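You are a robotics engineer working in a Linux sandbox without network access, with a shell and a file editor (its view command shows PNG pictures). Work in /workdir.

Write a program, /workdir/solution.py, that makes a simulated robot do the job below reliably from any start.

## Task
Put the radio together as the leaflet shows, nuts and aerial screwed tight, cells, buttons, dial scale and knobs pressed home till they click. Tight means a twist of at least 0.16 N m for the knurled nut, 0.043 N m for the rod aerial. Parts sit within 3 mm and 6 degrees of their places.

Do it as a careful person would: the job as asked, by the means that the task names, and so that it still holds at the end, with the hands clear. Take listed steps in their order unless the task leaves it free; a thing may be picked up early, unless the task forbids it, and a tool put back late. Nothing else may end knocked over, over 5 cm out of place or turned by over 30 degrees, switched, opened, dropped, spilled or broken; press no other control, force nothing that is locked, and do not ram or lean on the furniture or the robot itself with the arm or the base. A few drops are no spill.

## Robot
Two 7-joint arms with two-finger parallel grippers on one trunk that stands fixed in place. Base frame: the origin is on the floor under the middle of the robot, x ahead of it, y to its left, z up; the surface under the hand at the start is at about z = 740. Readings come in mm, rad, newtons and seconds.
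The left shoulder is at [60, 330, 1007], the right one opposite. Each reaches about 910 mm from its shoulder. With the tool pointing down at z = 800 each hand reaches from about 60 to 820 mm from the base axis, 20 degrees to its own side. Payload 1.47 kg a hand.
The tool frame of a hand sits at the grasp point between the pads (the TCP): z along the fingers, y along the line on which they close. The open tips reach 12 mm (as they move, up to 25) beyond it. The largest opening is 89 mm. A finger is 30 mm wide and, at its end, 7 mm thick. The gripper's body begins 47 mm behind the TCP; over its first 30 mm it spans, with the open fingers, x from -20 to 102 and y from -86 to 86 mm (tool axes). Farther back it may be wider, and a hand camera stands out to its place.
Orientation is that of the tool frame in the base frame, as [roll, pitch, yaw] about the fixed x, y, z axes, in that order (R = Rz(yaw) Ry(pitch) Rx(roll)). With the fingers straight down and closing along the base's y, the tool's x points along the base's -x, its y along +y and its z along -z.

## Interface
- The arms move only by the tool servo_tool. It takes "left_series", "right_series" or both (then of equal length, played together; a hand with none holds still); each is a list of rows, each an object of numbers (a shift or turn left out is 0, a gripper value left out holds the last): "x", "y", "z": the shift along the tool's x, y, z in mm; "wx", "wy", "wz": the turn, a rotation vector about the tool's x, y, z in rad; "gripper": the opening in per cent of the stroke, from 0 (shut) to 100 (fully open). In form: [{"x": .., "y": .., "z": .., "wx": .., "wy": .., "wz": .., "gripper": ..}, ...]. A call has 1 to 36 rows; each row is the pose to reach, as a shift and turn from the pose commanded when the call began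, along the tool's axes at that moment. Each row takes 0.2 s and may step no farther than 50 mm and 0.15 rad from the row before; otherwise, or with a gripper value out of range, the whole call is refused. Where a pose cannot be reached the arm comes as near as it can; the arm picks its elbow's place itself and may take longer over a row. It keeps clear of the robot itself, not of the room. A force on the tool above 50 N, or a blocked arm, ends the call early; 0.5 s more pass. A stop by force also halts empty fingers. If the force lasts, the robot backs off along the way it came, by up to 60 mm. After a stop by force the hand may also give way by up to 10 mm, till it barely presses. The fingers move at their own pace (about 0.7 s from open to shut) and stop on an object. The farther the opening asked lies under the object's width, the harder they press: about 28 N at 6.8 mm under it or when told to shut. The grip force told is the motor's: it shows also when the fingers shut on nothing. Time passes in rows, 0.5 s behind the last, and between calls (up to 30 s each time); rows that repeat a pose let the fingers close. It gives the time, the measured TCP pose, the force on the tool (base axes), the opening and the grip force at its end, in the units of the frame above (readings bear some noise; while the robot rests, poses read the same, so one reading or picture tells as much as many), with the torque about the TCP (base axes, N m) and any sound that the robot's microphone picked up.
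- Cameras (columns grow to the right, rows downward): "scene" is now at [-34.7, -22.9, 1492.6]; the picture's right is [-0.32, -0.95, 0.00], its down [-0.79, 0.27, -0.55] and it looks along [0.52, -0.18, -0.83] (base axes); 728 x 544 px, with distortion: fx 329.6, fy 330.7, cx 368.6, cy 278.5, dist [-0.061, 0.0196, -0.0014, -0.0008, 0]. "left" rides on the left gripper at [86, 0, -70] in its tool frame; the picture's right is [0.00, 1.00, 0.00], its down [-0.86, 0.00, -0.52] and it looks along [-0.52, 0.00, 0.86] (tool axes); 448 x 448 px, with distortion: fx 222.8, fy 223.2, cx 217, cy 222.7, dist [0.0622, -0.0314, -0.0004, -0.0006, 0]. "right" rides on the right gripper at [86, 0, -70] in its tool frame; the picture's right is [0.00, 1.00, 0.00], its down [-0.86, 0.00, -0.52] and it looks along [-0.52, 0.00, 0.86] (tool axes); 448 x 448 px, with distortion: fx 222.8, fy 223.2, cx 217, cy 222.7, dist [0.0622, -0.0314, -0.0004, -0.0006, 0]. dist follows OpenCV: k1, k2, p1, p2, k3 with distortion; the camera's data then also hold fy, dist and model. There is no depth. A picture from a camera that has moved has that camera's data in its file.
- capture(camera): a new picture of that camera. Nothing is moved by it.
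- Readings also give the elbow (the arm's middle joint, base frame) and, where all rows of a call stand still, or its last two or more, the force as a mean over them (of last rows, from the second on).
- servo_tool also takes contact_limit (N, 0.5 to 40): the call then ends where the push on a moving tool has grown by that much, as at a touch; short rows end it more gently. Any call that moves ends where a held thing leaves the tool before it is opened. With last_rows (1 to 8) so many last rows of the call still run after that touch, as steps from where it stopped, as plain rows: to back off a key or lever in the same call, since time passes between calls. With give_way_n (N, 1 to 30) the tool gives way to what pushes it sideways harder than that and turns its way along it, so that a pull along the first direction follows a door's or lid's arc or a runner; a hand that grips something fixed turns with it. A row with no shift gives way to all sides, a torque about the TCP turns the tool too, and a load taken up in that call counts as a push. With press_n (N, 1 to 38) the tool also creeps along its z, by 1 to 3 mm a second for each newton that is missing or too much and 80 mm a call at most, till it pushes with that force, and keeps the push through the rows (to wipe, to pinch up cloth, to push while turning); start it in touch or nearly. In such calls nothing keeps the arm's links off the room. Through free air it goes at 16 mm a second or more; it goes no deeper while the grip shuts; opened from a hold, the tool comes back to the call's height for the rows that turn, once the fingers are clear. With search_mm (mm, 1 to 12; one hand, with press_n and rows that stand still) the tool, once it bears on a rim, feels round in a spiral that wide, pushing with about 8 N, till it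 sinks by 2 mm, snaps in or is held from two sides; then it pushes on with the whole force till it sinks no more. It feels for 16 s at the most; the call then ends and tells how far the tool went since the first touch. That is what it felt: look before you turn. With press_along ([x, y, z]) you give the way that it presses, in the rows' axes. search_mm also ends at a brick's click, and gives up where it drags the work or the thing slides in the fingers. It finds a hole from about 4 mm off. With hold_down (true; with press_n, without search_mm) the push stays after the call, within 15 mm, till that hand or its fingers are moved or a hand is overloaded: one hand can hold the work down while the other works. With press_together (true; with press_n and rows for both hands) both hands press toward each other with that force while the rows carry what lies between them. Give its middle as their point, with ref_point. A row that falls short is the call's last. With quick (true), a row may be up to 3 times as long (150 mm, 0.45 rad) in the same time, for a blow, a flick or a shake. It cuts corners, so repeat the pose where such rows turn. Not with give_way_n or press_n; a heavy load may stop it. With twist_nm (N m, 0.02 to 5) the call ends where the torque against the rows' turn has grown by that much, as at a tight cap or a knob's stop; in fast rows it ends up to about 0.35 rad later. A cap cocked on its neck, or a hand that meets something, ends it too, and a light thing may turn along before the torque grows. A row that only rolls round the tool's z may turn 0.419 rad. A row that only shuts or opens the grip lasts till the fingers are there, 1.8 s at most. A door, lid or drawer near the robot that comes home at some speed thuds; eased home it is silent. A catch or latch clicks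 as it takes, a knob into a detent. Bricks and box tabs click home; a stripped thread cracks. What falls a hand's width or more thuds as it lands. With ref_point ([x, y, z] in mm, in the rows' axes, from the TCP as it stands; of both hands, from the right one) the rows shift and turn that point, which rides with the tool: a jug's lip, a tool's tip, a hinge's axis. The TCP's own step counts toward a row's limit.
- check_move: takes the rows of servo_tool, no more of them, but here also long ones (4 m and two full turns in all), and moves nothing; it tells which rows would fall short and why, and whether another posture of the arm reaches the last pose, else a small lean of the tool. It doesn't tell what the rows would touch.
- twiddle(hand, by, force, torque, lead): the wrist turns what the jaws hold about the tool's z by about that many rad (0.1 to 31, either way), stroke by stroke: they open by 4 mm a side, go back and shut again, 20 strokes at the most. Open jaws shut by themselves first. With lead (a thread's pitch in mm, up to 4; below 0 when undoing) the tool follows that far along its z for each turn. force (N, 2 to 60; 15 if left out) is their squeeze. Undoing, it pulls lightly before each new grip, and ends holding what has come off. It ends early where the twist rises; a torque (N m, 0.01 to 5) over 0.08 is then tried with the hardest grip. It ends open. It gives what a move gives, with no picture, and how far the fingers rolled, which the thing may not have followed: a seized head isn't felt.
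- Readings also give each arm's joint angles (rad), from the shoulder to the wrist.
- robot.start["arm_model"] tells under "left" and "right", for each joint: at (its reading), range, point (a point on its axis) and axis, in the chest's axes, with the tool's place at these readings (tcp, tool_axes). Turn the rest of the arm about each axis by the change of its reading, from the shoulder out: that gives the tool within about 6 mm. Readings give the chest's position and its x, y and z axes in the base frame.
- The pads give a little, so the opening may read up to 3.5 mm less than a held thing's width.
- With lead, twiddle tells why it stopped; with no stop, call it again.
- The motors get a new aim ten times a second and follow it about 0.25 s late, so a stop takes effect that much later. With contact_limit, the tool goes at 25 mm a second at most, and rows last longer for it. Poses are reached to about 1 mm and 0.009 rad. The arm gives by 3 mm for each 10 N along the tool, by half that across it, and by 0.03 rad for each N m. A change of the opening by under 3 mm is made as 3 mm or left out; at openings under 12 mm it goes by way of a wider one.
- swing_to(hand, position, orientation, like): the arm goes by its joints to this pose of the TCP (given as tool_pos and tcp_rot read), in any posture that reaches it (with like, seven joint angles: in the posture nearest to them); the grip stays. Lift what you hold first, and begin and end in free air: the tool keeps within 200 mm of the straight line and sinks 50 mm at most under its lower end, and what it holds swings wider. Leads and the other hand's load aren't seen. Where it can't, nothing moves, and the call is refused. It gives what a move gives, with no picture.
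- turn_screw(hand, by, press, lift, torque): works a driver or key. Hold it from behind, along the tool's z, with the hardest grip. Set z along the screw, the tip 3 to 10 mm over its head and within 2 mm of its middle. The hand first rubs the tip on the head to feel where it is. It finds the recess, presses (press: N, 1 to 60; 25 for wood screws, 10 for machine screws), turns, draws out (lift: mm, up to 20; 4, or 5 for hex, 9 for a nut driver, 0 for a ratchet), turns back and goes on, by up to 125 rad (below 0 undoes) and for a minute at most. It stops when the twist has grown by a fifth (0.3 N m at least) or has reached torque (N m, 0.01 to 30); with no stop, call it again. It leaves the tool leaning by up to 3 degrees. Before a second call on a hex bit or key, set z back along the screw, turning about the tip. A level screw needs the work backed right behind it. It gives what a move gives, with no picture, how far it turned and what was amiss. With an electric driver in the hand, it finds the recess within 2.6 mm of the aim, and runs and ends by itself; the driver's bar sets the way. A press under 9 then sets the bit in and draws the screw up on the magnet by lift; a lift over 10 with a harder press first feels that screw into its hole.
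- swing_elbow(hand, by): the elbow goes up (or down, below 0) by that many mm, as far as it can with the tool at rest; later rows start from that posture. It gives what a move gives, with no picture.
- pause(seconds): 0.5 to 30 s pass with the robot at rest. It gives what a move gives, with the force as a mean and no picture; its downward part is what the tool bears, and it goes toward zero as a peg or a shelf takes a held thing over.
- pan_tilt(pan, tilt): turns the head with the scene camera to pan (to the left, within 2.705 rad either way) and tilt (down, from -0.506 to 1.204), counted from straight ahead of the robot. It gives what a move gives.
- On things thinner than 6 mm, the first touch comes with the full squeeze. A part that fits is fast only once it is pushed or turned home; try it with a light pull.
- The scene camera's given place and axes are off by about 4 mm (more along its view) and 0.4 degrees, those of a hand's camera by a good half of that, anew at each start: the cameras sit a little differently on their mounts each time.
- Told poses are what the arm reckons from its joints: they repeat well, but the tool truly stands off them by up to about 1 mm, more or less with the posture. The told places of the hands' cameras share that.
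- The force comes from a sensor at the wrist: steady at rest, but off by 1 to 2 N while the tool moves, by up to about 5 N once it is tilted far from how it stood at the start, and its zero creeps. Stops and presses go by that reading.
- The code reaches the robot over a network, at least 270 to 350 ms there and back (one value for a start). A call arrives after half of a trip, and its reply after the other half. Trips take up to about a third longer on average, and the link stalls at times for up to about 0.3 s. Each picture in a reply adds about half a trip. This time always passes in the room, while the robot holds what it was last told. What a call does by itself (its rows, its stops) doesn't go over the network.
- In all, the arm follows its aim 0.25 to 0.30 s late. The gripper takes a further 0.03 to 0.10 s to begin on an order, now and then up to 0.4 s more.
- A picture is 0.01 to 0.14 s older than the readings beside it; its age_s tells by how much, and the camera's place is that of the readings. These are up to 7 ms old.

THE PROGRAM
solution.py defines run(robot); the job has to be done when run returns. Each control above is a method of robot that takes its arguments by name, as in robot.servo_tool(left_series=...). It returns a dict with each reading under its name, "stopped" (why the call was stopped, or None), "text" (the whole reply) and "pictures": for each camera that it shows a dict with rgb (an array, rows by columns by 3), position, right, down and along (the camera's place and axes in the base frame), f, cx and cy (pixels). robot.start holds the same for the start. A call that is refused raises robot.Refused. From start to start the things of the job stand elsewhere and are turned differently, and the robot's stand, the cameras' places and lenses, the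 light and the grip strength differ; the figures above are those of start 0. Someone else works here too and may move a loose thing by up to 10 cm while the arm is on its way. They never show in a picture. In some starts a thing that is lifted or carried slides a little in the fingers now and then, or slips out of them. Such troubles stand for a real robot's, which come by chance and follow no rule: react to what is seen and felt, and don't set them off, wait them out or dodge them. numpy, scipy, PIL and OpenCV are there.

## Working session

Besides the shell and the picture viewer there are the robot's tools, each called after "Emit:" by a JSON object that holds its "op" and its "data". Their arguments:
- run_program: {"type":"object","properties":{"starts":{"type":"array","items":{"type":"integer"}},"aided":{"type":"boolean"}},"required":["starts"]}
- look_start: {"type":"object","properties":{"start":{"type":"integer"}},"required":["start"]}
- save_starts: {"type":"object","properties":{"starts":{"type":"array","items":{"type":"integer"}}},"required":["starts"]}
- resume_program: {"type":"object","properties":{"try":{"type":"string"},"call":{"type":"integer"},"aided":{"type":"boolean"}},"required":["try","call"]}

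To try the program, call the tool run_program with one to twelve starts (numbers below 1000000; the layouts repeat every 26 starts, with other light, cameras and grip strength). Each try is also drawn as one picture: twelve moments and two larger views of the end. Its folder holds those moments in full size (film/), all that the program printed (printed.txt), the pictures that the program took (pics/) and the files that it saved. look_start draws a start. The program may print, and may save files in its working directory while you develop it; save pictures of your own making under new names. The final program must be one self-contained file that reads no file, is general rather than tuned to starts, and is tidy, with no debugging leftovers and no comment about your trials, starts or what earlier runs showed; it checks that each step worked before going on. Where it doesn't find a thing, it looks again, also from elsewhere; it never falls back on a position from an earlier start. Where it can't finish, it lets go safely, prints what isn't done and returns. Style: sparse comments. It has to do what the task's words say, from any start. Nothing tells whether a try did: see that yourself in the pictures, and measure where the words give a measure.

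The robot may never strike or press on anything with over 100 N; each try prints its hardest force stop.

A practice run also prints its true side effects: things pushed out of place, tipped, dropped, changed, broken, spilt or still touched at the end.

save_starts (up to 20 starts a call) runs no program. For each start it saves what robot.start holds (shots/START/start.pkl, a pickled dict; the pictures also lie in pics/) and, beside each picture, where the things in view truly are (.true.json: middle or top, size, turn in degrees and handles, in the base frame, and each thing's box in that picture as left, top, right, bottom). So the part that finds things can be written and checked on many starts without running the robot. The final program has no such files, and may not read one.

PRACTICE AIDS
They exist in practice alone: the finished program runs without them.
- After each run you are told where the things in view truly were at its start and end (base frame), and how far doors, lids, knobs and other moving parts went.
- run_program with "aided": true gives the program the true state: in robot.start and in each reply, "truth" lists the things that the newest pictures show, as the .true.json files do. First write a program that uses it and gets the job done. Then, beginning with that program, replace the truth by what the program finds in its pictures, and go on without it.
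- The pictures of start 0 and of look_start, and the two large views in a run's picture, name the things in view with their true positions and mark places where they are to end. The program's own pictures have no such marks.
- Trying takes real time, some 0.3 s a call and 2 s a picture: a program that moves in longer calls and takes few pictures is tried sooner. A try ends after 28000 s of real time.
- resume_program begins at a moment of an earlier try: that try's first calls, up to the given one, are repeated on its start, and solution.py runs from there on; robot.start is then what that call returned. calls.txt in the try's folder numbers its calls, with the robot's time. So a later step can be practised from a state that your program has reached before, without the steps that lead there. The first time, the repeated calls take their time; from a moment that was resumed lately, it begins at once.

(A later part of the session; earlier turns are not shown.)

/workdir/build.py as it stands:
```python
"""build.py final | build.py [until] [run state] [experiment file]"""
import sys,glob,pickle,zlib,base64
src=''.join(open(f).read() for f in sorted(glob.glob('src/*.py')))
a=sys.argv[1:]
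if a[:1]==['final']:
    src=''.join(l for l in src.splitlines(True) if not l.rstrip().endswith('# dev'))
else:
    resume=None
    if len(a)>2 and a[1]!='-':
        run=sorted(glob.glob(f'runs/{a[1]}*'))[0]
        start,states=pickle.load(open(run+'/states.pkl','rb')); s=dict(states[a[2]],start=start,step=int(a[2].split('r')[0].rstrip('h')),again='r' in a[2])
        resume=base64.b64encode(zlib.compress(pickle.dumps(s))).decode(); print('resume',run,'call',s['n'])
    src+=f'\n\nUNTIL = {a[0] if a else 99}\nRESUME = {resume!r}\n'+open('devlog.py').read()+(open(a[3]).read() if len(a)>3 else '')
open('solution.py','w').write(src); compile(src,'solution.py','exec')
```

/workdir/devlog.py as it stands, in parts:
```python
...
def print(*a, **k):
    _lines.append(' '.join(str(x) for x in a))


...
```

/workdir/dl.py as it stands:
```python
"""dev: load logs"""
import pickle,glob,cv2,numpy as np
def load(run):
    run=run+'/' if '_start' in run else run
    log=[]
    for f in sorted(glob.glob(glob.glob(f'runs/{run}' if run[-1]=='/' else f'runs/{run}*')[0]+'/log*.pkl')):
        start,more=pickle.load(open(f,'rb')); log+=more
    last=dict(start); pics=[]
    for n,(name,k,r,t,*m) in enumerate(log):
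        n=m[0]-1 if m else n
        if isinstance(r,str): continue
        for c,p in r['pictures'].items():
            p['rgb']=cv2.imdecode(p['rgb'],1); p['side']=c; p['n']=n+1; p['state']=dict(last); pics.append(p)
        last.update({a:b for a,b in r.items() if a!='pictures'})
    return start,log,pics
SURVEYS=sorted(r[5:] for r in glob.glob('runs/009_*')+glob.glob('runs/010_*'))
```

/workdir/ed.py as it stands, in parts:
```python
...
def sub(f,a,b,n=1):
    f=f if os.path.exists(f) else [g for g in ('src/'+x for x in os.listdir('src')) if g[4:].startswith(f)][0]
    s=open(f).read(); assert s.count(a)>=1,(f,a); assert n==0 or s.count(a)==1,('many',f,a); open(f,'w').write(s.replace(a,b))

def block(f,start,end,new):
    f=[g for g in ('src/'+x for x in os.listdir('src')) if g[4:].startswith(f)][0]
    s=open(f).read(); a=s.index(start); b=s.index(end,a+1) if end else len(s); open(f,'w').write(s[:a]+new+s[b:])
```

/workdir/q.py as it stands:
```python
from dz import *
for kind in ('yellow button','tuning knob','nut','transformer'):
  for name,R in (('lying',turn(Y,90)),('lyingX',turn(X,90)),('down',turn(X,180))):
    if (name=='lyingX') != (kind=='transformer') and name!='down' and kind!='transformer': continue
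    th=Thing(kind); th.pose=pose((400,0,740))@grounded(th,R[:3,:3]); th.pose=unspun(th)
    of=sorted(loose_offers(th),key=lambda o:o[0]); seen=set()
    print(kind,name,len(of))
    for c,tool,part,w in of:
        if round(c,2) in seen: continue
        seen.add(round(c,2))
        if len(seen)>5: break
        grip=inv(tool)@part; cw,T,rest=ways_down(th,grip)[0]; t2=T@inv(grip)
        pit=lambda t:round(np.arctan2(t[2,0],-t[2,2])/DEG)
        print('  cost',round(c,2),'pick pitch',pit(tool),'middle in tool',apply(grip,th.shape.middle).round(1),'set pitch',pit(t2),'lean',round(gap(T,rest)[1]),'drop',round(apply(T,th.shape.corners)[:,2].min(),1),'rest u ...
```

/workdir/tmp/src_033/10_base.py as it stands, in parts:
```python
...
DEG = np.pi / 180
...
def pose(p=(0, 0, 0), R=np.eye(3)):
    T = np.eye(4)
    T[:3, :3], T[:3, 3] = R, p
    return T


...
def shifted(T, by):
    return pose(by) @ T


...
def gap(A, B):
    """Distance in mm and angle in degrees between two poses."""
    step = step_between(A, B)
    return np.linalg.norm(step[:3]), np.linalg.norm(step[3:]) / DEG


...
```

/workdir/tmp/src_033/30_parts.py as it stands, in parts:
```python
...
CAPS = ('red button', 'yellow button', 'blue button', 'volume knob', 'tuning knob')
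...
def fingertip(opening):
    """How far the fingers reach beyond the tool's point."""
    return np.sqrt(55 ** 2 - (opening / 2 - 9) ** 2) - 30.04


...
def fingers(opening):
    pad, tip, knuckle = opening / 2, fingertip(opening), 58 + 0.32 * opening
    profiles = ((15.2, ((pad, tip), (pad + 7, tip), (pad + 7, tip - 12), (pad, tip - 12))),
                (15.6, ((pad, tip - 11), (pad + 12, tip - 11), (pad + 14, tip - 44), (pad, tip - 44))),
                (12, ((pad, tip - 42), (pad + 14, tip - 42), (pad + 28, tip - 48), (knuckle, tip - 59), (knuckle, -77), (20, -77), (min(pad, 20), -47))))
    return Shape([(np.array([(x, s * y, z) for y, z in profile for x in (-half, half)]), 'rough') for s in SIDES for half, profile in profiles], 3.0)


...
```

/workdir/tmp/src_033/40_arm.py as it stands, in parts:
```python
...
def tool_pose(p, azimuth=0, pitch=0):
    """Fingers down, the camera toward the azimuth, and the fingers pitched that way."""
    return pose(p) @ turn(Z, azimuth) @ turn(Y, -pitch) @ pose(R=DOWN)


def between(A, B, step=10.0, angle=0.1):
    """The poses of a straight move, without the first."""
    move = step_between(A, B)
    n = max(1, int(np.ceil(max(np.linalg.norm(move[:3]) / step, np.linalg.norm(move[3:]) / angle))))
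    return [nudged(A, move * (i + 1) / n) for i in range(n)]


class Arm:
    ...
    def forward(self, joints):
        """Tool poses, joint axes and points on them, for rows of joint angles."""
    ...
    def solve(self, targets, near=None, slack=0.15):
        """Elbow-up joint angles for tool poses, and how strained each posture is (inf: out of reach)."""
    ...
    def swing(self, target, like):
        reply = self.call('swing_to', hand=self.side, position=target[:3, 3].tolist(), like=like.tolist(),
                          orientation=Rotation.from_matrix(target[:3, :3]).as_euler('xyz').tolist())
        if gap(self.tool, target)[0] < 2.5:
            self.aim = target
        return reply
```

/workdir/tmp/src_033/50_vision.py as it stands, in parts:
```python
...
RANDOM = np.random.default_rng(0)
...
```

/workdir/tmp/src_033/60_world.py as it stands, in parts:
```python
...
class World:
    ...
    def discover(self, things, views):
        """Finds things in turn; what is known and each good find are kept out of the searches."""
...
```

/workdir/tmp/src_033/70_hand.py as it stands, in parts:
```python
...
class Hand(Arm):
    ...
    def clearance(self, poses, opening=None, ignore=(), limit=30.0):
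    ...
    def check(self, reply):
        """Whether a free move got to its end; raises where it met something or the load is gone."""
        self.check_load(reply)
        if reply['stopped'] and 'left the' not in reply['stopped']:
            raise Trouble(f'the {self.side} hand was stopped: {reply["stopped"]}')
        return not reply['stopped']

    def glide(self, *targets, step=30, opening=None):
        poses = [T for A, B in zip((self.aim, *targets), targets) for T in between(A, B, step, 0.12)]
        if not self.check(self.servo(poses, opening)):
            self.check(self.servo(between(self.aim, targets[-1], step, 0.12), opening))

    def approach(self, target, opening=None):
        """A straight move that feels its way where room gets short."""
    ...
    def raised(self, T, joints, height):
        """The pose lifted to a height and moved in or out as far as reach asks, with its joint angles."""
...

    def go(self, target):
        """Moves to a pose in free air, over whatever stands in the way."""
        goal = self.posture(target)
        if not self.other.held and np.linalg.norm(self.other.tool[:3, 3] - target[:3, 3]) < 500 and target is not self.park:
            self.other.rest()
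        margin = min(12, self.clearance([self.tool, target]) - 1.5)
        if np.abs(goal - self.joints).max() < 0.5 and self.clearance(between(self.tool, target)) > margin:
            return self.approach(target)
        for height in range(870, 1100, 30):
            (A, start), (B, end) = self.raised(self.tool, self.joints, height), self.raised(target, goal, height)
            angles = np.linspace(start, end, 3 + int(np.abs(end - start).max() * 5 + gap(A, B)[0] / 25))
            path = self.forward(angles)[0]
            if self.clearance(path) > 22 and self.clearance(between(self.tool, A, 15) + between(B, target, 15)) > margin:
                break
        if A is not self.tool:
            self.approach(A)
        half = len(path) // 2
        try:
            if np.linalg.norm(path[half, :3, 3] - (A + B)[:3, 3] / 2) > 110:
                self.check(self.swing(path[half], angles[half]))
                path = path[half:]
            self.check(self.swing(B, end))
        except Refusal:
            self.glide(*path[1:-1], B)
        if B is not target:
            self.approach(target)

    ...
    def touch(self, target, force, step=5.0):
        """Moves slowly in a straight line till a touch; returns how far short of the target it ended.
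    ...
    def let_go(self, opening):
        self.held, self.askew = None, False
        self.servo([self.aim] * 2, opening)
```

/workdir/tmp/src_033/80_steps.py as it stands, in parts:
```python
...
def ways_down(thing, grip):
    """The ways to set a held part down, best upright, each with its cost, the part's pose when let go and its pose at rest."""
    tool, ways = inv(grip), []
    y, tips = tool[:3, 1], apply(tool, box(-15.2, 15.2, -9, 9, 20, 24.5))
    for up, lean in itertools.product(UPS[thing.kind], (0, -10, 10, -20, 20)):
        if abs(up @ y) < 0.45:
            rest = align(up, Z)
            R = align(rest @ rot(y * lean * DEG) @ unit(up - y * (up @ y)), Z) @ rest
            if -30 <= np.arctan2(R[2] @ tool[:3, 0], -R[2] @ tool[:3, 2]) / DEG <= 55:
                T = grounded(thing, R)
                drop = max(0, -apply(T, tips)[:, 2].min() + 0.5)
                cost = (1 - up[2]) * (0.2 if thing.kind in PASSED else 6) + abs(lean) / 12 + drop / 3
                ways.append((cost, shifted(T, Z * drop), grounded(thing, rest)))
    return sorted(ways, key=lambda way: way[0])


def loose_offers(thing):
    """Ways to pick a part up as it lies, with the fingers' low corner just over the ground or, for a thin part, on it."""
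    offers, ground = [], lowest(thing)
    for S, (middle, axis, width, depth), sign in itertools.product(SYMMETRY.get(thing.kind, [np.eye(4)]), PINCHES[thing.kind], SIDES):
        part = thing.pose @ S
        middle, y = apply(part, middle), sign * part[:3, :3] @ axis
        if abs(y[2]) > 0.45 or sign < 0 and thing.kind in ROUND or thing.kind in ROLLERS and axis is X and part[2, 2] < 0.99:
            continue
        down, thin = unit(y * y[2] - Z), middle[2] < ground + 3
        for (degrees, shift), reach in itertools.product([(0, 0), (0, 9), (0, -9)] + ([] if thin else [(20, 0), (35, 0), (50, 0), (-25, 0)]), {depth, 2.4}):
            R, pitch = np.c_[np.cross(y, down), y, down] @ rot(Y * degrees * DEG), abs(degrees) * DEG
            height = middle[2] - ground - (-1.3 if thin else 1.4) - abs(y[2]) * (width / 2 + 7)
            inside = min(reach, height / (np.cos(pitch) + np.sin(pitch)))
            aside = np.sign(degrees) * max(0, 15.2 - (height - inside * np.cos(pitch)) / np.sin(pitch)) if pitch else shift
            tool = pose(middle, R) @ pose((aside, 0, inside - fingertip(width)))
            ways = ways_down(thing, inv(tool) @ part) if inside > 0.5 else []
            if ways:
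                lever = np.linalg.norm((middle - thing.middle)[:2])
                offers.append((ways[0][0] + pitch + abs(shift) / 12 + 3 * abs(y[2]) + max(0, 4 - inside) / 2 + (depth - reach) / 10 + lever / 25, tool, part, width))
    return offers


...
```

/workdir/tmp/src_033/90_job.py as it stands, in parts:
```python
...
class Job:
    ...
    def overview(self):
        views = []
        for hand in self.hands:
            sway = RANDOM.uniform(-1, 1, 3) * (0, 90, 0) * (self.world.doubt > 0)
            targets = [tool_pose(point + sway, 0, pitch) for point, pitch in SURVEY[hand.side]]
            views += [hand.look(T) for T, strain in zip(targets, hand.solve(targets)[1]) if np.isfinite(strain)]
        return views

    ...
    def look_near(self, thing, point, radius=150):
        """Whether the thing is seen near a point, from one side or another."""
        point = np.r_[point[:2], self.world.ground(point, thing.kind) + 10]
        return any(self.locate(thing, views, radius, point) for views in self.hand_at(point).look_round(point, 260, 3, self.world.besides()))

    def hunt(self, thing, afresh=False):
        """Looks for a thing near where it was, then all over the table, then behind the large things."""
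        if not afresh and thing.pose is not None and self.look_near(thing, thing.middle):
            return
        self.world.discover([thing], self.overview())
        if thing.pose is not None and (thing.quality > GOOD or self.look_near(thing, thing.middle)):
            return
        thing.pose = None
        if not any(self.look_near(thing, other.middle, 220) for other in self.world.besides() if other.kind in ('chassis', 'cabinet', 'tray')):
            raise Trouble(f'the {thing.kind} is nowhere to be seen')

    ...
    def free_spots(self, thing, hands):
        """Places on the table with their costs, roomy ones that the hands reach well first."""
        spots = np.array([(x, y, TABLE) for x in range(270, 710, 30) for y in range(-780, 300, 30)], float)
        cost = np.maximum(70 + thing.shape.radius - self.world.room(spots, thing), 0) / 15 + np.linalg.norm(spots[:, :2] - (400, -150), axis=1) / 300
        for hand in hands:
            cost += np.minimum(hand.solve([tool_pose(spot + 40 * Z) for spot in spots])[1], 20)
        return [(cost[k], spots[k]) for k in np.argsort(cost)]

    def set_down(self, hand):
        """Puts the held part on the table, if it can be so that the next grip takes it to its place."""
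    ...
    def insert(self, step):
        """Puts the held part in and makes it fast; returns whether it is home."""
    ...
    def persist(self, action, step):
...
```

View /workdir/tmp/a.png

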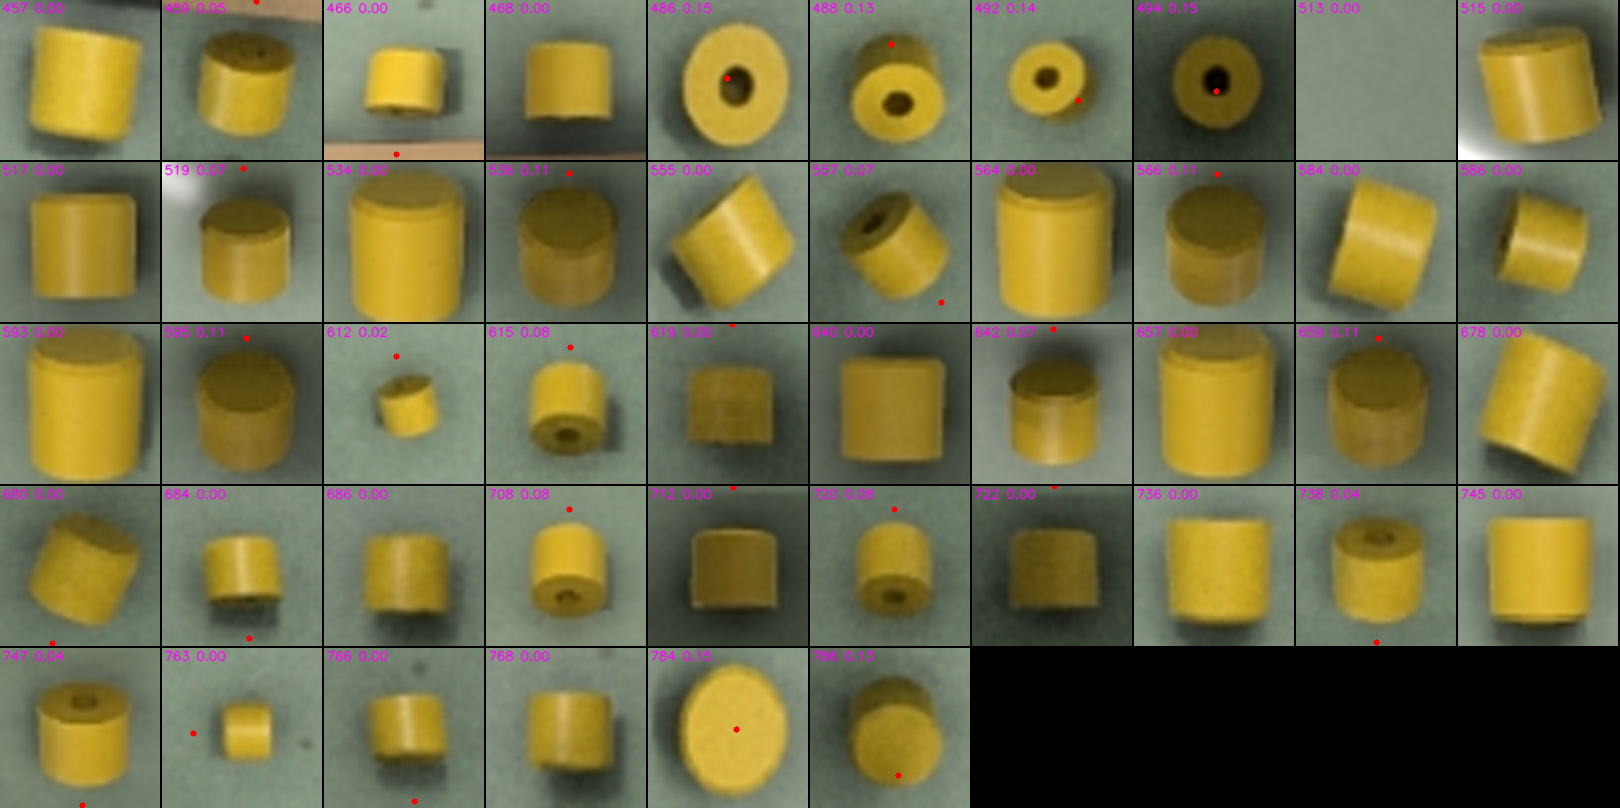

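```bash
cd /workdir && cat > tmp/e.py <<'EOF'
import sys; sys.path.insert(0,'/workdir')
from ed import *
sub('src/80_steps.py', """(0, -10, 10, -20, 20)):
        if abs(up @ y) < 0.45:""", """(0, -10, 10, -20, 20, -32, 32)):
        if abs(up @ y) < 0.45 and (abs(lean) <= 20 or thing.kind in CAPS and up is Z):""")
sub('src/80_steps.py', "/ DEG <= 55:", "/ DEG <= 60:")
sub('src/80_steps.py', "abs(lean) / 12 + drop / 3", "abs(lean) / 15 + drop / 1.5")
sub('src/80_steps.py', "(50, 0), (-25, 0)]", "(50, 0), (-12, 0), (-25, 0)]")
EOF
python3 tmp/e.py; python3 q.py; python3 - <<'EOF'
import sys; sys.path.insert(0,'/workdir')
import os; os.chdir('/workdir')
import dl
start,log,pics=dl.load('033_start34')
for l in log:
    if l[4] in (574,575,576,577,578,588,589,590,591,592): print(l[4],l[0],l[2]['left_joint angles'],l[1].get('like') and [round(x,2) for x in l[1]['like']])
print(start['arm_model']['left']['range'])
EOF
```

```text
yellow button lying 96
  cost 2.91 pick pitch 0 middle in tool [-9.7  0.  19.5] set pitch 58 lean 32 drop 0.0 rest up [0. 0. 1.]
  cost 3.03 pick pitch 50 middle in tool [-10.2   0.   20.9] set pitch -8 lean 32 drop 0.0 rest up [0. 0. 1.]
  cost 4.02 pick pitch 0 middle in tool [-9.7  0.  22.6] set pitch 58 lean 32 drop 0.0 rest up [0. 0. 1.]
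  cost 4.14 pick pitch 50 middle in tool [-8.4  0.  23.1] set pitch -8 lean 32 drop 0.0 rest up [0. 0. 1.]
  cost 4.42 pick pitch 0 middle in tool [-9.7  0.  22.4] set pitch 58 lean 32 drop 0.0 rest up [0. 0. 1.]
yellow button down 384
  cost 10.85 pick pitch 50 middle in tool [-11.7   0.   21.5] set pitch -20 lean 20 drop 3.2 rest up [-1.  0.  0.]
  cost 10.98 pick pitch 50 middle in tool [-11.2  -0.   22.1] set pitch -20 lean 20 drop 2.5 rest up [-1.  0.  0.]
  cost 12.0 pick pitch 0 middle in tool [-0.   0.  20.1] set pitch 0 lean 0 drop 0.0 rest up [ 0.  0. -1.]
  cost 12.44 pick pitch -12 middle in tool [11.5  0.  20.7] set pitch -12 lean 0 drop 0.0 rest up [ 0.  0. -1.]
  cost 12.71 pick pitch 20 middle in tool [-11.7  -0.   21. ] set pitch 20 lean 0 drop 0.0 rest up [ 0.  0. -1.]
tuning knob lying 96
  cost 2.63 pick pitch -25 middle in tool [ 0.9  0.  18.8] set pitch 33 lean 32 drop 0.0 rest up [0. 0. 1.]
  cost 2.72 pick pitch 50 middle in tool [-4.5  0.  18.5] set pitch -20 lean 20 drop 0.7 rest up [0. 0. 1.]
  cost 2.78 pick pitch 35 middle in tool [-2.5  0.  18.7] set pitch -23 lean 32 drop 0.0 rest up [0. 0. 1.]
  cost 2.92 pick pitch 0 middle in tool [-8.  -0.  19.2] set pitch 58 lean 32 drop 0.0 rest up [0. 0. 1.]
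  cost 3.36 pick pitch 50 middle in tool [-1.9  0.  21.6] set pitch -20 lean 20 drop 0.0 rest up [0. 0. 1.]
tuning knob down 384
  cost 8.21 pick pitch 50 middle in tool [-10.6   0.   20. ] set pitch -20 lean 20 drop 0.0 rest up [-1.  0.  0.]
  cost 8.65 pick pitch 50 middle in tool [-8.1  0.  23. ] set pitch -30 lean 10 drop 0.0 rest up [-1.  0.  0.]
  cost 8.88 pick pitch -25 middle in tool [ 2.8 -0.  23.2] set pitch 45 lean 20 drop 0.0 rest up [1. 0. 0.]
  cost 9.32 pick pitch 50 middle in tool [-8.1 -0.  23. ] set pitch -20 lean 20 drop 0.0 rest up [-1.  0.  0.]
  cost 10.71 pick pitch -12 middle in tool [ 4.7 -0.  20.2] set pitch 58 lean 20 drop 4.8 rest up [1. 0. 0.]
nut lying 96
  cost 3.35 pick pitch 50 middle in tool [-3.6  0.  24.1] set pitch -20 lean 20 drop 0.0 rest up [0. 0. 1.]
  cost 3.77 pick pitch 50 middle in tool [-5.8  0.  21.5] set pitch -20 lean 20 drop 2.2 rest up [0. 0. 1.]
  cost 4.54 pick pitch -25 middle in tool [-1.9  0.  23.4] set pitch 45 lean 20 drop 2.4 rest up [0. 0. 1.]
  cost 4.87 pick pitch 50 middle in tool [-9.7 -0.  24.1] set pitch -20 lean 20 drop 1.1 rest up [0. 0. 1.]
  cost 4.92 pick pitch 50 middle in tool [-10.5  -0.   23.1] set pitch -20 lean 20 drop 2.3 rest up [0. 0. 1.]
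nut down 384
  cost 9.21 pick pitch 50 middle in tool [-11.4  -0.   21.4] set pitch -20 lean 20 drop 0.2 rest up [-1.  0.  0.]
  cost 9.47 pick pitch 50 middle in tool [-11.4  -0.   21.4] set pitch -20 lean 20 drop 0.2 rest up [-1.  0.  0.]
  cost 12.45 pick pitch 0 middle in tool [ 0.   0.  19.8] set pitch 0 lean 0 drop 0.0 rest up [ 0.  0. -1.]
  cost 12.9 pick pitch -12 middle in tool [12.2 -0.  20.3] set pitch -12 lean 0 drop 0.0 rest up [ 0.  0. -1.]
  cost 13.06 pick pitch 0 middle in tool [-0.  -0.  20.5] set pitch 0 lean 0 drop 0.0 rest up [ 0.  0. -1.]
transformer lying 128
  cost 2.03 pick pitch -12 middle in tool [-2.1 -0.  18.3] set pitch 58 lean 20 drop 0.6 rest up [0. 0. 1.]
  cost 2.29 pick pitch 50 middle in tool [-6.  -0.  19.5] set pitch -20 lean 20 drop 0.0 rest up [0. 0. 1.]
  cost 2.45 pick pitch -25 middle in tool [-1.9  0.  23.4] set pitch 55 lean 10 drop 0.0 rest up [0. 0. 1.]
  cost 2.88 pick pitch 50 middle in tool [-2.2  0.  24.1] set pitch -30 lean 10 drop 0.0 rest up [0. 0. 1.]
  cost 2.89 pick pitch -12 middle in tool [-2.1 -0.  22.9] set pitch 58 lean 20 drop 0.0 rest up [0. 0. 1.]
transformer lyingX 128
  cost 2.46 pick pitch 50 middle in tool [-10.2   0.   22.8] set pitch -20 lean 20 drop 0.0 rest up [0. 0. 1.]
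  cost 3.55 pick pitch 50 middle in tool [-9.1  0.  24.1] set pitch -20 lean 20 drop 0.0 rest up [0. 0. 1.]
  cost 3.92 pick pitch -12 middle in tool [-0.3  0.  22.9] set pitch 58 lean 20 drop 1.6 rest up [0. 0. 1.]
  cost 5.83 pick pitch -25 middle in tool [ 6.3  0.  23.4] set pitch 45 lean 20 drop 4.1 rest up [0. 0. 1.]
  cost 6.08 pick pitch 0 middle in tool [-2.1  0.  19.7] set pitch 0 lean 0 drop 0.0 rest up [0. 1. 0.]
transformer down 176
  cost 0.0 pick pitch 0 middle in tool [-0. -0. 20.] set pitch 0 lean 0 drop 0.0 rest up [0. 0. 1.]
  cost 0.21 pick pitch -12 middle in tool [ 0.4  0.  20. ] set pitch -12 lean 0 drop 0.0 rest up [0. 0. 1.]
  cost 0.35 pick pitch 20 middle in tool [-1.2  0.  19.9] set pitch 20 lean 0 drop 0.0 rest up [0. 0. 1.]
  cost 0.44 pick pitch -25 middle in tool [ 3.7  0.  19.8] set pitch -25 lean 0 drop 0.0 rest up [0. 0. 1.]
  cost 0.61 pick pitch 35 middle in tool [-6.2 -0.  19.6] set pitch 35 lean 0 drop 0.0 rest up [0. 0. 1.]
574 servo_tool [0.834, 0.206, 0.096, 2.311, -0.033, 0.627, 1.485] None
575 servo_tool [0.798, -0.098, 0.127, 1.822, 0.012, 1.417, 1.45] None
576 swing_to [0.012, 0.62, 0.876, 2.295, 0.007, 0.213, 1.658] [0.0, 0.65, 0.88, 2.3, -0.05, 0.19, 1.69]
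577 swing_to [-0.771, 0.738, 1.398, 2.674, -0.48, -1.051, 2.635] [-0.82, 1.31, 1.67, 2.73, -0.09, -0.89, 1.9]
578 servo_tool [-0.475, 1.082, 0.979, 2.599, -0.689, -1.227, 2.389] None
588 servo_tool [-0.62, 1.04, 0.915, 2.761, -0.826, -1.267, 2.382] None
589 servo_tool [-1.086, 0.71, 1.525, 2.845, -0.611, -1.035, 2.702] None
590 swing_to [-0.819, 0.272, 0.991, 2.646, -0.061, 0.23, 1.037] [-0.74, 0.25, 0.85, 2.63, -0.1, 0.35, 1.0]
591 servo_tool [-1.909, 0.328, 2.124, 2.59, -0.145, 0.606, 1.18] None
592 swing_to [-0.382, -0.759, -0.007, 2.407, -0.007, 1.492, -0.038] [-0.4, -0.76, 0.0, 2.41, 0.0, 1.49, -0.05]
[[-3.05433, 3.05433], [-2.02458, 2.05949], [-3.05433, 3.05433], [-0.05236, 3.15905], [-3.05433, 3.05433], [-1.65806, 3.10669], [-3.05433, 3.05433]]
```

```bash
cd /workdir && cat > tmp/e.py <<'EOF'
import sys; sys.path.insert(0,'/workdir')
from ed import *
sub('src/70_hand.py', """    def go(self, target):""", """    def route(self, target, goal, height):
        \"\"\"The poses and joint angles by which to swing to a target at a height, and the tool's path through them.\"\"\"
        (A, start), (B, end) = stops = [self.raised(self.tool, self.joints, height), self.raised(target, goal, height)]
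        middle = self.forward((start + end)[None] / 2)[0][0]
        if np.linalg.norm((middle - (A + B) / 2)[:3, 3]) > 110:
            stops.insert(1, self.raised(middle, (start + end) / 2, height))
        angles = [np.linspace(a, b, 3 + int(np.abs(b - a).max() * 5 + gap(S, T)[0] / 25)) for (S, a), (T, b) in zip(stops, stops[1:])]
        return stops, self.forward(np.concatenate(angles))[0]

    def go(self, target):""")
block('70', "            (A, start), (B, end) = self.raised(self.tool, self.joints, height), self", "        if B is not target:", """            ((A, _), *stops), path = self.route(target, goal, height)
            B, free = stops[-1][0], self.clearance(path) > 22
            if free and self.clearance(between(self.tool, A, 15) + between(B, target, 15)) > margin:
                break
        if not free:
            stops, path = stops[-1:], []
        if A is not self.tool:
            self.approach(A)
        try:
            for T, joints in stops:
                self.check(self.swing(T, joints))
        except Refusal:
            self.glide(*path[1:-1], B)
""")
sub('src/70_hand.py', "        if not free:\n", "        free or print('  UNFREE')  # dev\n        if not free:\n")
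sub('src/90_job.py', """    def hunt(self, thing, afresh=False):""", """    def shake_out(self, hand, thing):
        \"\"\"Opens a hand just over the table; returns whether the thing had lodged behind its shut fingers.\"\"\"
        _, spot = self.free_spots(thing, {hand, self.right})[0]
        low = tool_pose(spot + Z * (fingertip(0) + 4))
        print('  shake out')  # dev
        hand.go(shifted(low, 25 * Z))
        hand.touch(low, 3)
        for opening in (20, 40):
            hand.let_go(opening)
        hand.glide(shifted(low, 50 * Z))
        return self.look_near(thing, spot)

    def hunt(self, thing, afresh=False):""")
sub('src/90_job.py', """        self.world.discover([thing], self.overview())
""", """        if thing.kind in CAPS and any(self.shake_out(hand, thing) for hand in self.hands if hand.width < 1):
            return
        self.world.discover([thing], self.overview())
""")
sub('src/90_job.py', "near where it was, then all over", "near where it was, then in the hands, then all over")
EOF
python3 tmp/e.py; cat mkdrop.py; cat tmp/drop.py | cut -c1-220
```

```text
"""mkdrop.py start:kinds ... -> tmp/drop.py ; kinds comma separated prefixes or 'all' / 'small'"""
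import sys,pickle
spec={}
for a in sys.argv[1:]:
    s,k=a.split(':'); st=pickle.load(open(f'shots/{s}/start.pkl','rb')); spec[tuple(st['right_tool_pos']+st['left_tool_pos'])]=(int(s),k.split(','))
open('tmp/drop.py','w').write(f'\nSPEC = {spec!r}\n'+open('e8.py').read())

SPEC = {(358.4, -292.8, 1128.0, 462.7, 8.5, 1059.0): (13, ['small']), (398.5, -425.0, 1068.4, 388.1, -50.9, 1095.6): (15, ['all']), (341.1, -312.3, 1116.1, 462.3, -18.9, 1054.1): (17, ['small']), (385.6, -256.3, 1110.0, 

_lift, _screw, _do2, DROPPED = Hand.lift, Job.screw, Job.do, set()


def _spec():
    here = np.r_[LOG.start['right_tool_pos'], LOG.start['left_tool_pos']]
    return next((v for k, v in SPEC.items() if np.abs(here - k).max() < 1.5), (0, []))


def _drop_lift(self):
    _lift(self)
    seed, kinds = _spec(); thing = self.held
    wanted = 'all' in kinds or 'small' in kinds and thing.kind not in ('cabinet', 'panel') or any(thing.kind.startswith(k) for k in kinds)
    if wanted and thing not in DROPPED and not (thing.kind == 'cell' and any(t.kind == 'cell' for t in DROPPED)):
        DROPPED.add(thing)
        rng = np.random.default_rng(seed * 100 + JOB.world.things.index(thing))
        self.glide(shifted(self.aim, Z * (10 if thing.kind in LARGE else 35)))
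        for _ in range(20):
            a = rng.uniform(0, 6.28); T = nudged(self.aim, np.r_[rng.uniform(-25, 25, 2), 0, np.array([np.cos(a), np.sin(a), 0]) * rng.uniform(0.2, 0.3 if thing.kind in LARGE else 0.8)])
            if np.isfinite(self.solve(T, self.joints)[1][0]) and self.clearance([T]) > 5:
                self.glide(T); break
        print('  DROP', thing.kind)
        self.let_go(self.width + 10); self.call('pause', seconds=1.0)
        raise Trouble('test drop')


def _quick_screw(self, step):
    return _screw(self, step) if not _spec()[1] else True


def _do_on(self, step):
    try:
        _do2(self, step)
    except Trouble as e:
        if not _spec()[1] or step.kind in ('cabinet', 'panel'): raise
        print('Not fitted', step.kind); step.thing.mounted = False
        for hand in self.hands:
            if hand.held: self.set_down(hand)


def _prep(self, _p=Job.prepare):
    global ATTEMPTS
    if _spec()[1]: ATTEMPTS = 5
    _p(self)


Hand.lift, Job.screw, Job.do, Job.prepare = _drop_lift, _quick_screw, _do_on, _prep
```

```bash
cd /workdir && cat > e9.py <<'EOF'

def _do_x(self, step):
    if step.kind not in (*CAPS, 'nut', 'transformer'): return
    print('===', step.kind, LOG.n)
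    self.persist(self.take, step)
    hand = self.right
    poses = [tool_pose(spot + Z * 30, az, 66) @ pose(-20 * Z) for _, spot in self.free_spots(step.thing, [hand])[:40] for az in range(0, 360, 30)]
    ok = np.isfinite(hand.solve(poses)[1])
    T = next(poses[k] for k in RANDOM.permutation(len(poses)) if ok[k] and hand.clearance([poses[k]]) > 4)
    hand.go(shifted(T, 30 * Z)); hand.touch(T, 4); hand.let_go(hand.width + 10); hand.glide(shifted(T, 50 * Z))
    print('  DROP')
    self.hunt(step.thing)
    self.persist(self.take, step)
    print('  TAKEN', LOG.n)
    self.set_down(hand)
    step.done = True


Job.do = _do_x
EOF
python3 build.py 99 - - e9.py
```

```text
(no output)
```

Emit:
{"op": "run_program", "data": {"starts": [7,9,10,11], "aided": true}}

```text
start 7: the program ran to its end; ended at 790 s after 420 calls; force stops 0; side effects: none; picture: runs/034_start7/film.png
truly, at the start (base frame, mm): radio chassis middle [443.0, -304.0, 796.0], turned 95.0 degrees; transformer middle [620.0, -26.0, 759.0], turned 87.0 degrees; square speaker middle [757.0, 74.0, 750.0], turned -121.0 degrees; amplifier board middle [654.0, -13.0, 783.0], turned -90.0 degrees; tuner board middle [655.0, -89.0, 778.0], turned -90.0 degrees; ferrite rod middle [534.0, 65.0, 754.0], turned -90.0 degrees; radio cabinet middle [698.0, -600.0, 784.0], turned 120.0 degrees; control panel middle [464.0, -510.0, 750.0], turned -49.0 degrees; carrying handle middle [658.0, -284.0, 758.0], turned -143.0 degrees; radio cell middle [623.0, 65.0, 761.0], turned 42.0 degrees; radio cell middle [561.0, 180.0, 753.0], turned 162.0 degrees; radio cell middle [595.0, -158.0, 761.0], turned -24.0 degrees; knurled nut middle [401.0, -143.0, 746.0], turned -88.0 degrees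; knurled nut middle [323.0, -12.0, 746.0], turned -177.0 degrees; red band button middle [488.0, -48.0, 754.0], turned -56.0 degrees; yellow band button middle [439.0, 38.0, 748.0], turned -91.0 degrees
truly, at the end (base frame, mm): radio chassis middle [443.0, -304.0, 796.0], turned 95.0 degrees; transformer middle [300.0, -120.0, 751.0], turned -150.0 degrees; square speaker middle [757.0, 74.0, 750.0], turned -121.0 degrees; amplifier board middle [654.0, -13.0, 783.0], turned -90.0 degrees; tuner board middle [655.0, -89.0, 778.0], turned -90.0 degrees; ferrite rod middle [534.0, 65.0, 754.0], turned -90.0 degrees; radio cabinet middle [698.0, -600.0, 784.0], turned 120.0 degrees; control panel middle [464.0, -510.0, 750.0], turned -49.0 degrees; carrying handle middle [658.0, -284.0, 758.0], turned -143.0 degrees; radio cell middle [623.0, 65.0, 761.0], turned 42.0 degrees; radio cell middle [561.0, 180.0, 753.0], turned 162.0 degrees; radio cell middle [595.0, -158.0, 761.0], turned -24.0 degrees; knurled nut middle [330.0, 90.0, 746.0], turned 177.0 degrees; knurled nut middle [360.0, 180.0, 746.0], turned -54.0 degrees; red band button middle [293.0, 4.0, 746.0], turned 92.0 degrees; yellow band button middle [660.0, -390.0, 746.0], turned -135.0 degrees
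5 done; Not done: speaker, amplifier, tuner, cell, cell, cell, rod, cabinet, p ; real 874 cpu 88 MB 452 calls 420 in calls 749

start 9: the program ran to its end; ended at 933 s after 492 calls; force stops 0; side effects: none; picture: runs/034_start9/film.png
truly, at the start (base frame, mm): radio chassis middle [439.0, -345.0, 796.0], turned -112.0 degrees; transformer middle [584.0, 50.0, 759.0], turned 137.0 degrees; square speaker middle [689.0, 198.0, 750.0], turned -172.0 degrees; amplifier board middle [654.0, -13.0, 783.0], turned -90.0 degrees; tuner board middle [655.0, -89.0, 778.0], turned -90.0 degrees; ferrite rod middle [518.0, 98.0, 754.0], turned -98.0 degrees; radio cabinet middle [606.0, -547.0, 784.0], turned -82.0 degrees; control panel middle [427.0, -601.0, 750.0], turned 89.0 degrees; carrying handle middle [625.0, -221.0, 758.0], turned 8.0 degrees; radio cell middle [638.0, 171.0, 753.0], turned -50.0 degrees; radio cell middle [705.0, -77.0, 753.0], turned -104.0 degrees; radio cell middle [409.0, -48.0, 753.0], turned 147.0 degrees; knurled nut middle [770.0, 66.0, 746.0], turned -42.0 degrees; knurled nut middle [469.0, -9.0, 754.0], turned -98.0 degrees; red band button middle [551.0, -98.0, 754.0], turned 164.0 degrees; yellow band button middle [700.0, -173.0, 746.0], turned 129.0 degrees
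truly, at the end (base frame, mm): radio chassis middle [439.0, -345.0, 796.0], turned -112.0 degrees; transformer middle [330.0, -120.0, 751.0], turned -150.0 degrees; square speaker middle [689.0, 198.0, 750.0], turned -172.0 degrees; amplifier board middle [653.0, -13.0, 783.0], turned -90.0 degrees; tuner board middle [653.0, -89.0, 778.0], turned -90.0 degrees; ferrite rod middle [517.0, 99.0, 754.0], turned -99.0 degrees; radio cabinet middle [606.0, -547.0, 784.0], turned -82.0 degrees; control panel middle [427.0, -601.0, 750.0], turned 89.0 degrees; carrying handle middle [625.0, -221.0, 758.0], turned 8.0 degrees; radio cell middle [638.0, 171.0, 753.0], turned -50.0 degrees; radio cell middle [705.0, -77.0, 753.0], turned -104.0 degrees; radio cell middle [409.0, -48.0, 753.0], turned 147.0 degrees; knurled nut middle [360.0, 121.0, 746.0], turned -17.0 degrees; knurled nut middle [330.0, 31.0, 746.0], turned -150.0 degrees; red band button middle [276.0, -63.0, 746.0], turned -29.0 degrees; yellow band button middle [270.0, 120.0, 746.0], turned -5.0 degrees
7 done; Not done: speaker, amplifier, tuner, cell, cell, cell, rod, cabinet, p ; real 988 cpu 94 MB 452 calls 492 in calls 859

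start 10: the program ran to its end; ended at 273 s after 130 calls; force stops 0; side effects: none; picture: runs/034_start10/film.png
truly, at the start (base frame, mm): radio chassis middle [540.0, -282.0, 796.0], turned -93.0 degrees; transformer middle [407.0, -76.0, 751.0], turned -83.0 degrees; square speaker middle [283.0, 143.0, 750.0], turned -137.0 degrees; amplifier board middle [654.0, -13.0, 783.0], turned -90.0 degrees; tuner board middle [655.0, -89.0, 778.0], turned -90.0 degrees; ferrite rod middle [413.0, -187.0, 746.0], turned -26.0 degrees; radio cabinet middle [667.0, -554.0, 784.0], turned 42.0 degrees; control panel middle [315.0, -374.0, 750.0], turned 56.0 degrees; carrying handle middle [653.0, -296.0, 758.0], turned -79.0 degrees; radio cell middle [549.0, -141.0, 761.0], turned -100.0 degrees; radio cell middle [702.0, 73.0, 758.0], turned -157.0 degrees; radio cell middle [774.0, 119.0, 753.0], turned 166.0 degrees; knurled nut middle [696.0, -120.0, 748.0], turned 146.0 degrees; knurled nut middle [439.0, -280.0, 746.0], turned 19.0 degrees; red band button middle [501.0, 65.0, 754.0], turned -40.0 degrees; yellow band button middle [560.0, 215.0, 746.0], turned -11.0 degrees
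truly, at the end (base frame, mm): radio chassis middle [540.0, -282.0, 796.0], turned -93.0 degrees; transformer middle [291.0, -98.0, 751.0], turned -145.0 degrees; square speaker middle [283.0, 143.0, 750.0], turned -137.0 degrees; amplifier board middle [654.0, -13.0, 783.0], turned -90.0 degrees; tuner board middle [655.0, -89.0, 778.0], turned -90.0 degrees; ferrite rod middle [413.0, -187.0, 746.0], turned -26.0 degrees; radio cabinet middle [667.0, -554.0, 784.0], turned 42.0 degrees; control panel middle [315.0, -374.0, 750.0], turned 56.0 degrees; carrying handle middle [653.0, -296.0, 758.0], turned -79.0 degrees; radio cell middle [549.0, -141.0, 761.0], turned -100.0 degrees; radio cell middle [702.0, 73.0, 758.0], turned -157.0 degrees; radio cell middle [774.0, 119.0, 753.0], turned 166.0 degrees; knurled nut middle [307.0, -122.0, 746.0], turned 39.0 degrees; red band button middle [501.0, 65.0, 754.0], turned -40.0 degrees; yellow band button middle [560.0, 215.0, 746.0], turned -11.0 degrees; blue band button middle [433.0, -100.0, 748.0], turned 93.0 degrees
1 done; Not done: speaker, amplifier, tuner, cell, cell, cell, rod, cabinet, p ; real 344 cpu 62 MB 453 calls 130 in calls 245

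start 11: the program ran to its end; ended at 1046 s after 558 calls; force stops 0; side effects: none; picture: runs/034_start11/film.png
truly, at the start (base frame, mm): radio chassis middle [608.0, -351.0, 796.0], turned 66.0 degrees; transformer middle [339.0, 0.0, 751.0], turned -53.0 degrees; square speaker middle [691.0, 173.0, 750.0], turned -99.0 degrees; amplifier board middle [699.0, -20.0, 783.0], turned -90.0 degrees; tuner board middle [700.0, -96.0, 778.0], turned -90.0 degrees; ferrite rod middle [338.0, 130.0, 746.0], turned -44.0 degrees; radio cabinet middle [753.0, -603.0, 784.0], turned 124.0 degrees; control panel middle [561.0, -611.0, 750.0], turned 58.0 degrees; carrying handle middle [395.0, -331.0, 758.0], turned -45.0 degrees; radio cell middle [524.0, -49.0, 761.0], turned 20.0 degrees; radio cell middle [639.0, -145.0, 761.0], turned -73.0 degrees; radio cell middle [412.0, -86.0, 753.0], turned 107.0 degrees; knurled nut middle [770.0, 29.0, 746.0], turned -67.0 degrees; knurled nut middle [555.0, -220.0, 746.0], turned -145.0 degrees; red band button middle [498.0, -235.0, 746.0], turned -10.0 degrees; yellow band button middle [784.0, -151.0, 746.0], turned -49.0 degrees
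truly, at the end (base frame, mm): radio chassis middle [608.0, -351.0, 796.0], turned 66.0 degrees; transformer middle [330.0, -150.0, 751.0], turned -150.0 degrees; square speaker middle [691.0, 173.0, 750.0], turned -99.0 degrees; amplifier board middle [699.0, -20.0, 783.0], turned -90.0 degrees; tuner board middle [700.0, -96.0, 778.0], turned -90.0 degrees; ferrite rod middle [338.0, 130.0, 746.0], turned -44.0 degrees; radio cabinet middle [753.0, -603.0, 784.0], turned 124.0 degrees; control panel middle [561.0, -611.0, 750.0], turned 58.0 degrees; carrying handle middle [395.0, -331.0, 758.0], turned -45.0 degrees; radio cell middle [524.0, -49.0, 761.0], turned 20.0 degrees; radio cell middle [639.0, -145.0, 761.0], turned -73.0 degrees; radio cell middle [412.0, -86.0, 753.0], turned 107.0 degrees; knurled nut middle [420.0, -210.0, 746.0], turned -149.0 degrees; knurled nut middle [330.0, 0.0, 746.0], turned -1.0 degrees; red band button middle [510.0, -271.0, 746.0], turned -45.0 degrees; yellow band button middle [361.0, -419.0, 746.0], turned 27.0 degrees
8 done; Not done: speaker, amplifier, tuner, cell, cell, cell, rod, cabinet, p ; real 1098 cpu 100 MB 451 calls 558 in calls 960
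```

```bash
cd /workdir && for s in 7 9 10 11; do echo "## $s"; grep -v '^    \[' runs/034_start$s/dev.txt | sed -n '/===/,$p' | sed -E 's/locate [a-z ]* (True|False)/\1/; s/\[[-0-9. ]*\] moved \[[-0-9. ]*\] tilt/t/; s/fetch [a-z ]*/FETCH/; s/True //; s/tight.*/tight/' | tr -s ' ' | tr '\n' ';' | sed 's/===/\n===/g' | cut -c1-900; echo; done
```

```text
## 7

=== transformer 35; 0.77 t 0.0 ; tight; DROP; 0.47 t 0.0 ; 0.61 t 90.0 ; FETCH; 0.65 t 90.0 ; 0.79 t 0.0 ; TAKEN 89;
=== nut 96; 0.82 t 0.0 ; DROP; False; 0.62 t 0.0 ; 0.84 t 0.0 ; TAKEN 125;
=== nut 133; 0.79 t 0.0 ; DROP; 0.7 t 0.0 ; 0.78 t 0.0 ; TAKEN 162;
=== red button 170; 0.74 t 0.0 ; DROP; 0.56 t 90.0 ; FETCH; 0.66 t 90.0 ; 0.79 t 0.0 ; TAKEN 223;
=== yellow button 228; FETCH; 0.59 t 90.0 ; 0.61 t 90.0 ; 0.63 t 90.0 ; 0.79 t 0.0 ; DROP; 0.55 t 180.0 ; FETCH; 0.75 t 180.0 ; FETCH; 0.66 t 90.0 ; 0.82 t 0.0 ; TAKEN 339;
=== blue button 346; 0.78 t 0.0 ; DROP; False; False; False; False; False; False; False; False; False; False; False; False;the blue button is nowhere to be seen;Not done: speaker, amplifier, tuner, cell, cell, cell, rod, cabinet, panel, handle, blue button, dial scale, volume knob, tuning knob, aerial;

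## 9

=== transformer 35; 0.7 t 0.0 ; DROP; 0.44 t 90.0 ; FETCH; 0.65 t 90.0 ; 0.68 t 2.4 ; TAKEN 89;
=== nut 96; 0.82 t 0.0 ; DROP; 0.6 t 0.0 ; 0.79 t 0.0 ; TAKEN 129;
=== nut 137; FETCH; 0.74 t 0.0 ; 0.8 t 0.0 ; DROP; 0.6 t 0.0 ; 0.8 t 0.0 ; TAKEN 194;
=== red button 199; 0.72 t 0.0 ; DROP; 0.51 t 180.0 ; FETCH; 0.72 t 180.0 ; FETCH; 0.61 t 90.0 ; 0.82 t 0.0 ; TAKEN 272;
=== yellow button 277; 0.64 t 0.0 ; DROP; 0.66 t 162.7 ; FETCH; 0.71 t 180.0 ; FETCH; 0.69 t 180.0 ; FETCH; 0.57 t 90.0 ; 0.79 t 0.0 ; TAKEN 373;
=== blue button 380; 0.77 t 0.0 ; DROP; 0.52 t 0.0 ; 0.78 t 0.0 ; TAKEN 410;
=== volume knob 417; 0.73 t 0.0 ; DROP; 0.75 t 15.4 ; FETCH; 0.68 t 0.0 ; 0.72 t 0.0 ; TAKEN 470;
=== tuning knob 475; 0.66 t 0.0 ;the tuning knob has slipped out of the right hand;Not done: speaker, amplifier, tuner, cell, cell, cell, rod, cabinet, panel, handle, dial scale, tuning knob, aerial;

## 10

=== transformer 37; 0.61 t 0.0 ; DROP; 0.37 t 82.2 BARE; FETCH; 0.66 t 90.0 ; 0.58 t 0.0 ; TAKEN 85;
=== nut 92; 0.85 t 0.0 ; DROP; UNFREE; 0.68 t 0.0 ; 0.83 t 0.0 ; TAKEN 125;the nut has slipped out of the right hand;Not done: speaker, amplifier, tuner, cell, cell, cell, rod, cabinet, panel, handle, nut, nut, red button, yellow button, blue button, dial scale, volume knob, tuning knob, aerial;

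## 11

=== transformer 37; 0.74 t 0.0 ; DROP; 0.56 t 0.0 ; 0.74 t 90.0 ; FETCH; 0.75 t 90.0 ; 0.75 t 0.0 ; TAKEN 90;
=== nut 97; 0.7 t 0.0 ; DROP; 0.7 t 0.0 ; 0.83 t 0.0 ; TAKEN 129;
=== nut 136; FETCH; 0.7 t 0.0 ; 0.84 t 0.0 ; DROP; 0.73 t 0.0 ; 0.83 t 0.0 ; TAKEN 191;
=== red button 196; 0.81 t 0.0 ; DROP; 0.49 t 137.2 ; FETCH; 0.67 t 90.0 ; 0.66 t 90.0 ; 0.79 t 0.0 ; TAKEN 251;
=== yellow button 256; FETCH; 0.68 t 0.0 ; 0.7 t 0.0 ; DROP; 0.64 t 180.0 ; FETCH; 0.77 t 180.0 ; FETCH; 0.65 t 90.0 ; 0.68 t 0.0 ; TAKEN 341;
=== blue button 346; 0.76 t 0.0 ; DROP; 0.56 t 90.0 ; FETCH; 0.71 t 90.0 ; 0.81 t 0.0 ; TAKEN 403;
=== volume knob 411; 0.73 t 0.0 ; DROP; 0.61 t 180.0 ; FETCH; 0.78 t 180.0 ; FETCH; 0.6 t 90.0 ; 0.72 t 0.0 ; TAKEN 487;
=== tuning knob 492; 0.58 t 0.0 ; DROP; False; 0.35 t 90.0 ; FETCH; 0.5 t 90.0 ; 0.48 t 90.0 ; 0.73 t 0.0 ; TAKEN 550;Not done: speaker, amplifier, tuner, cell, cell, cell, rod, cabinet, panel, handle, dial scale, aerial;
```

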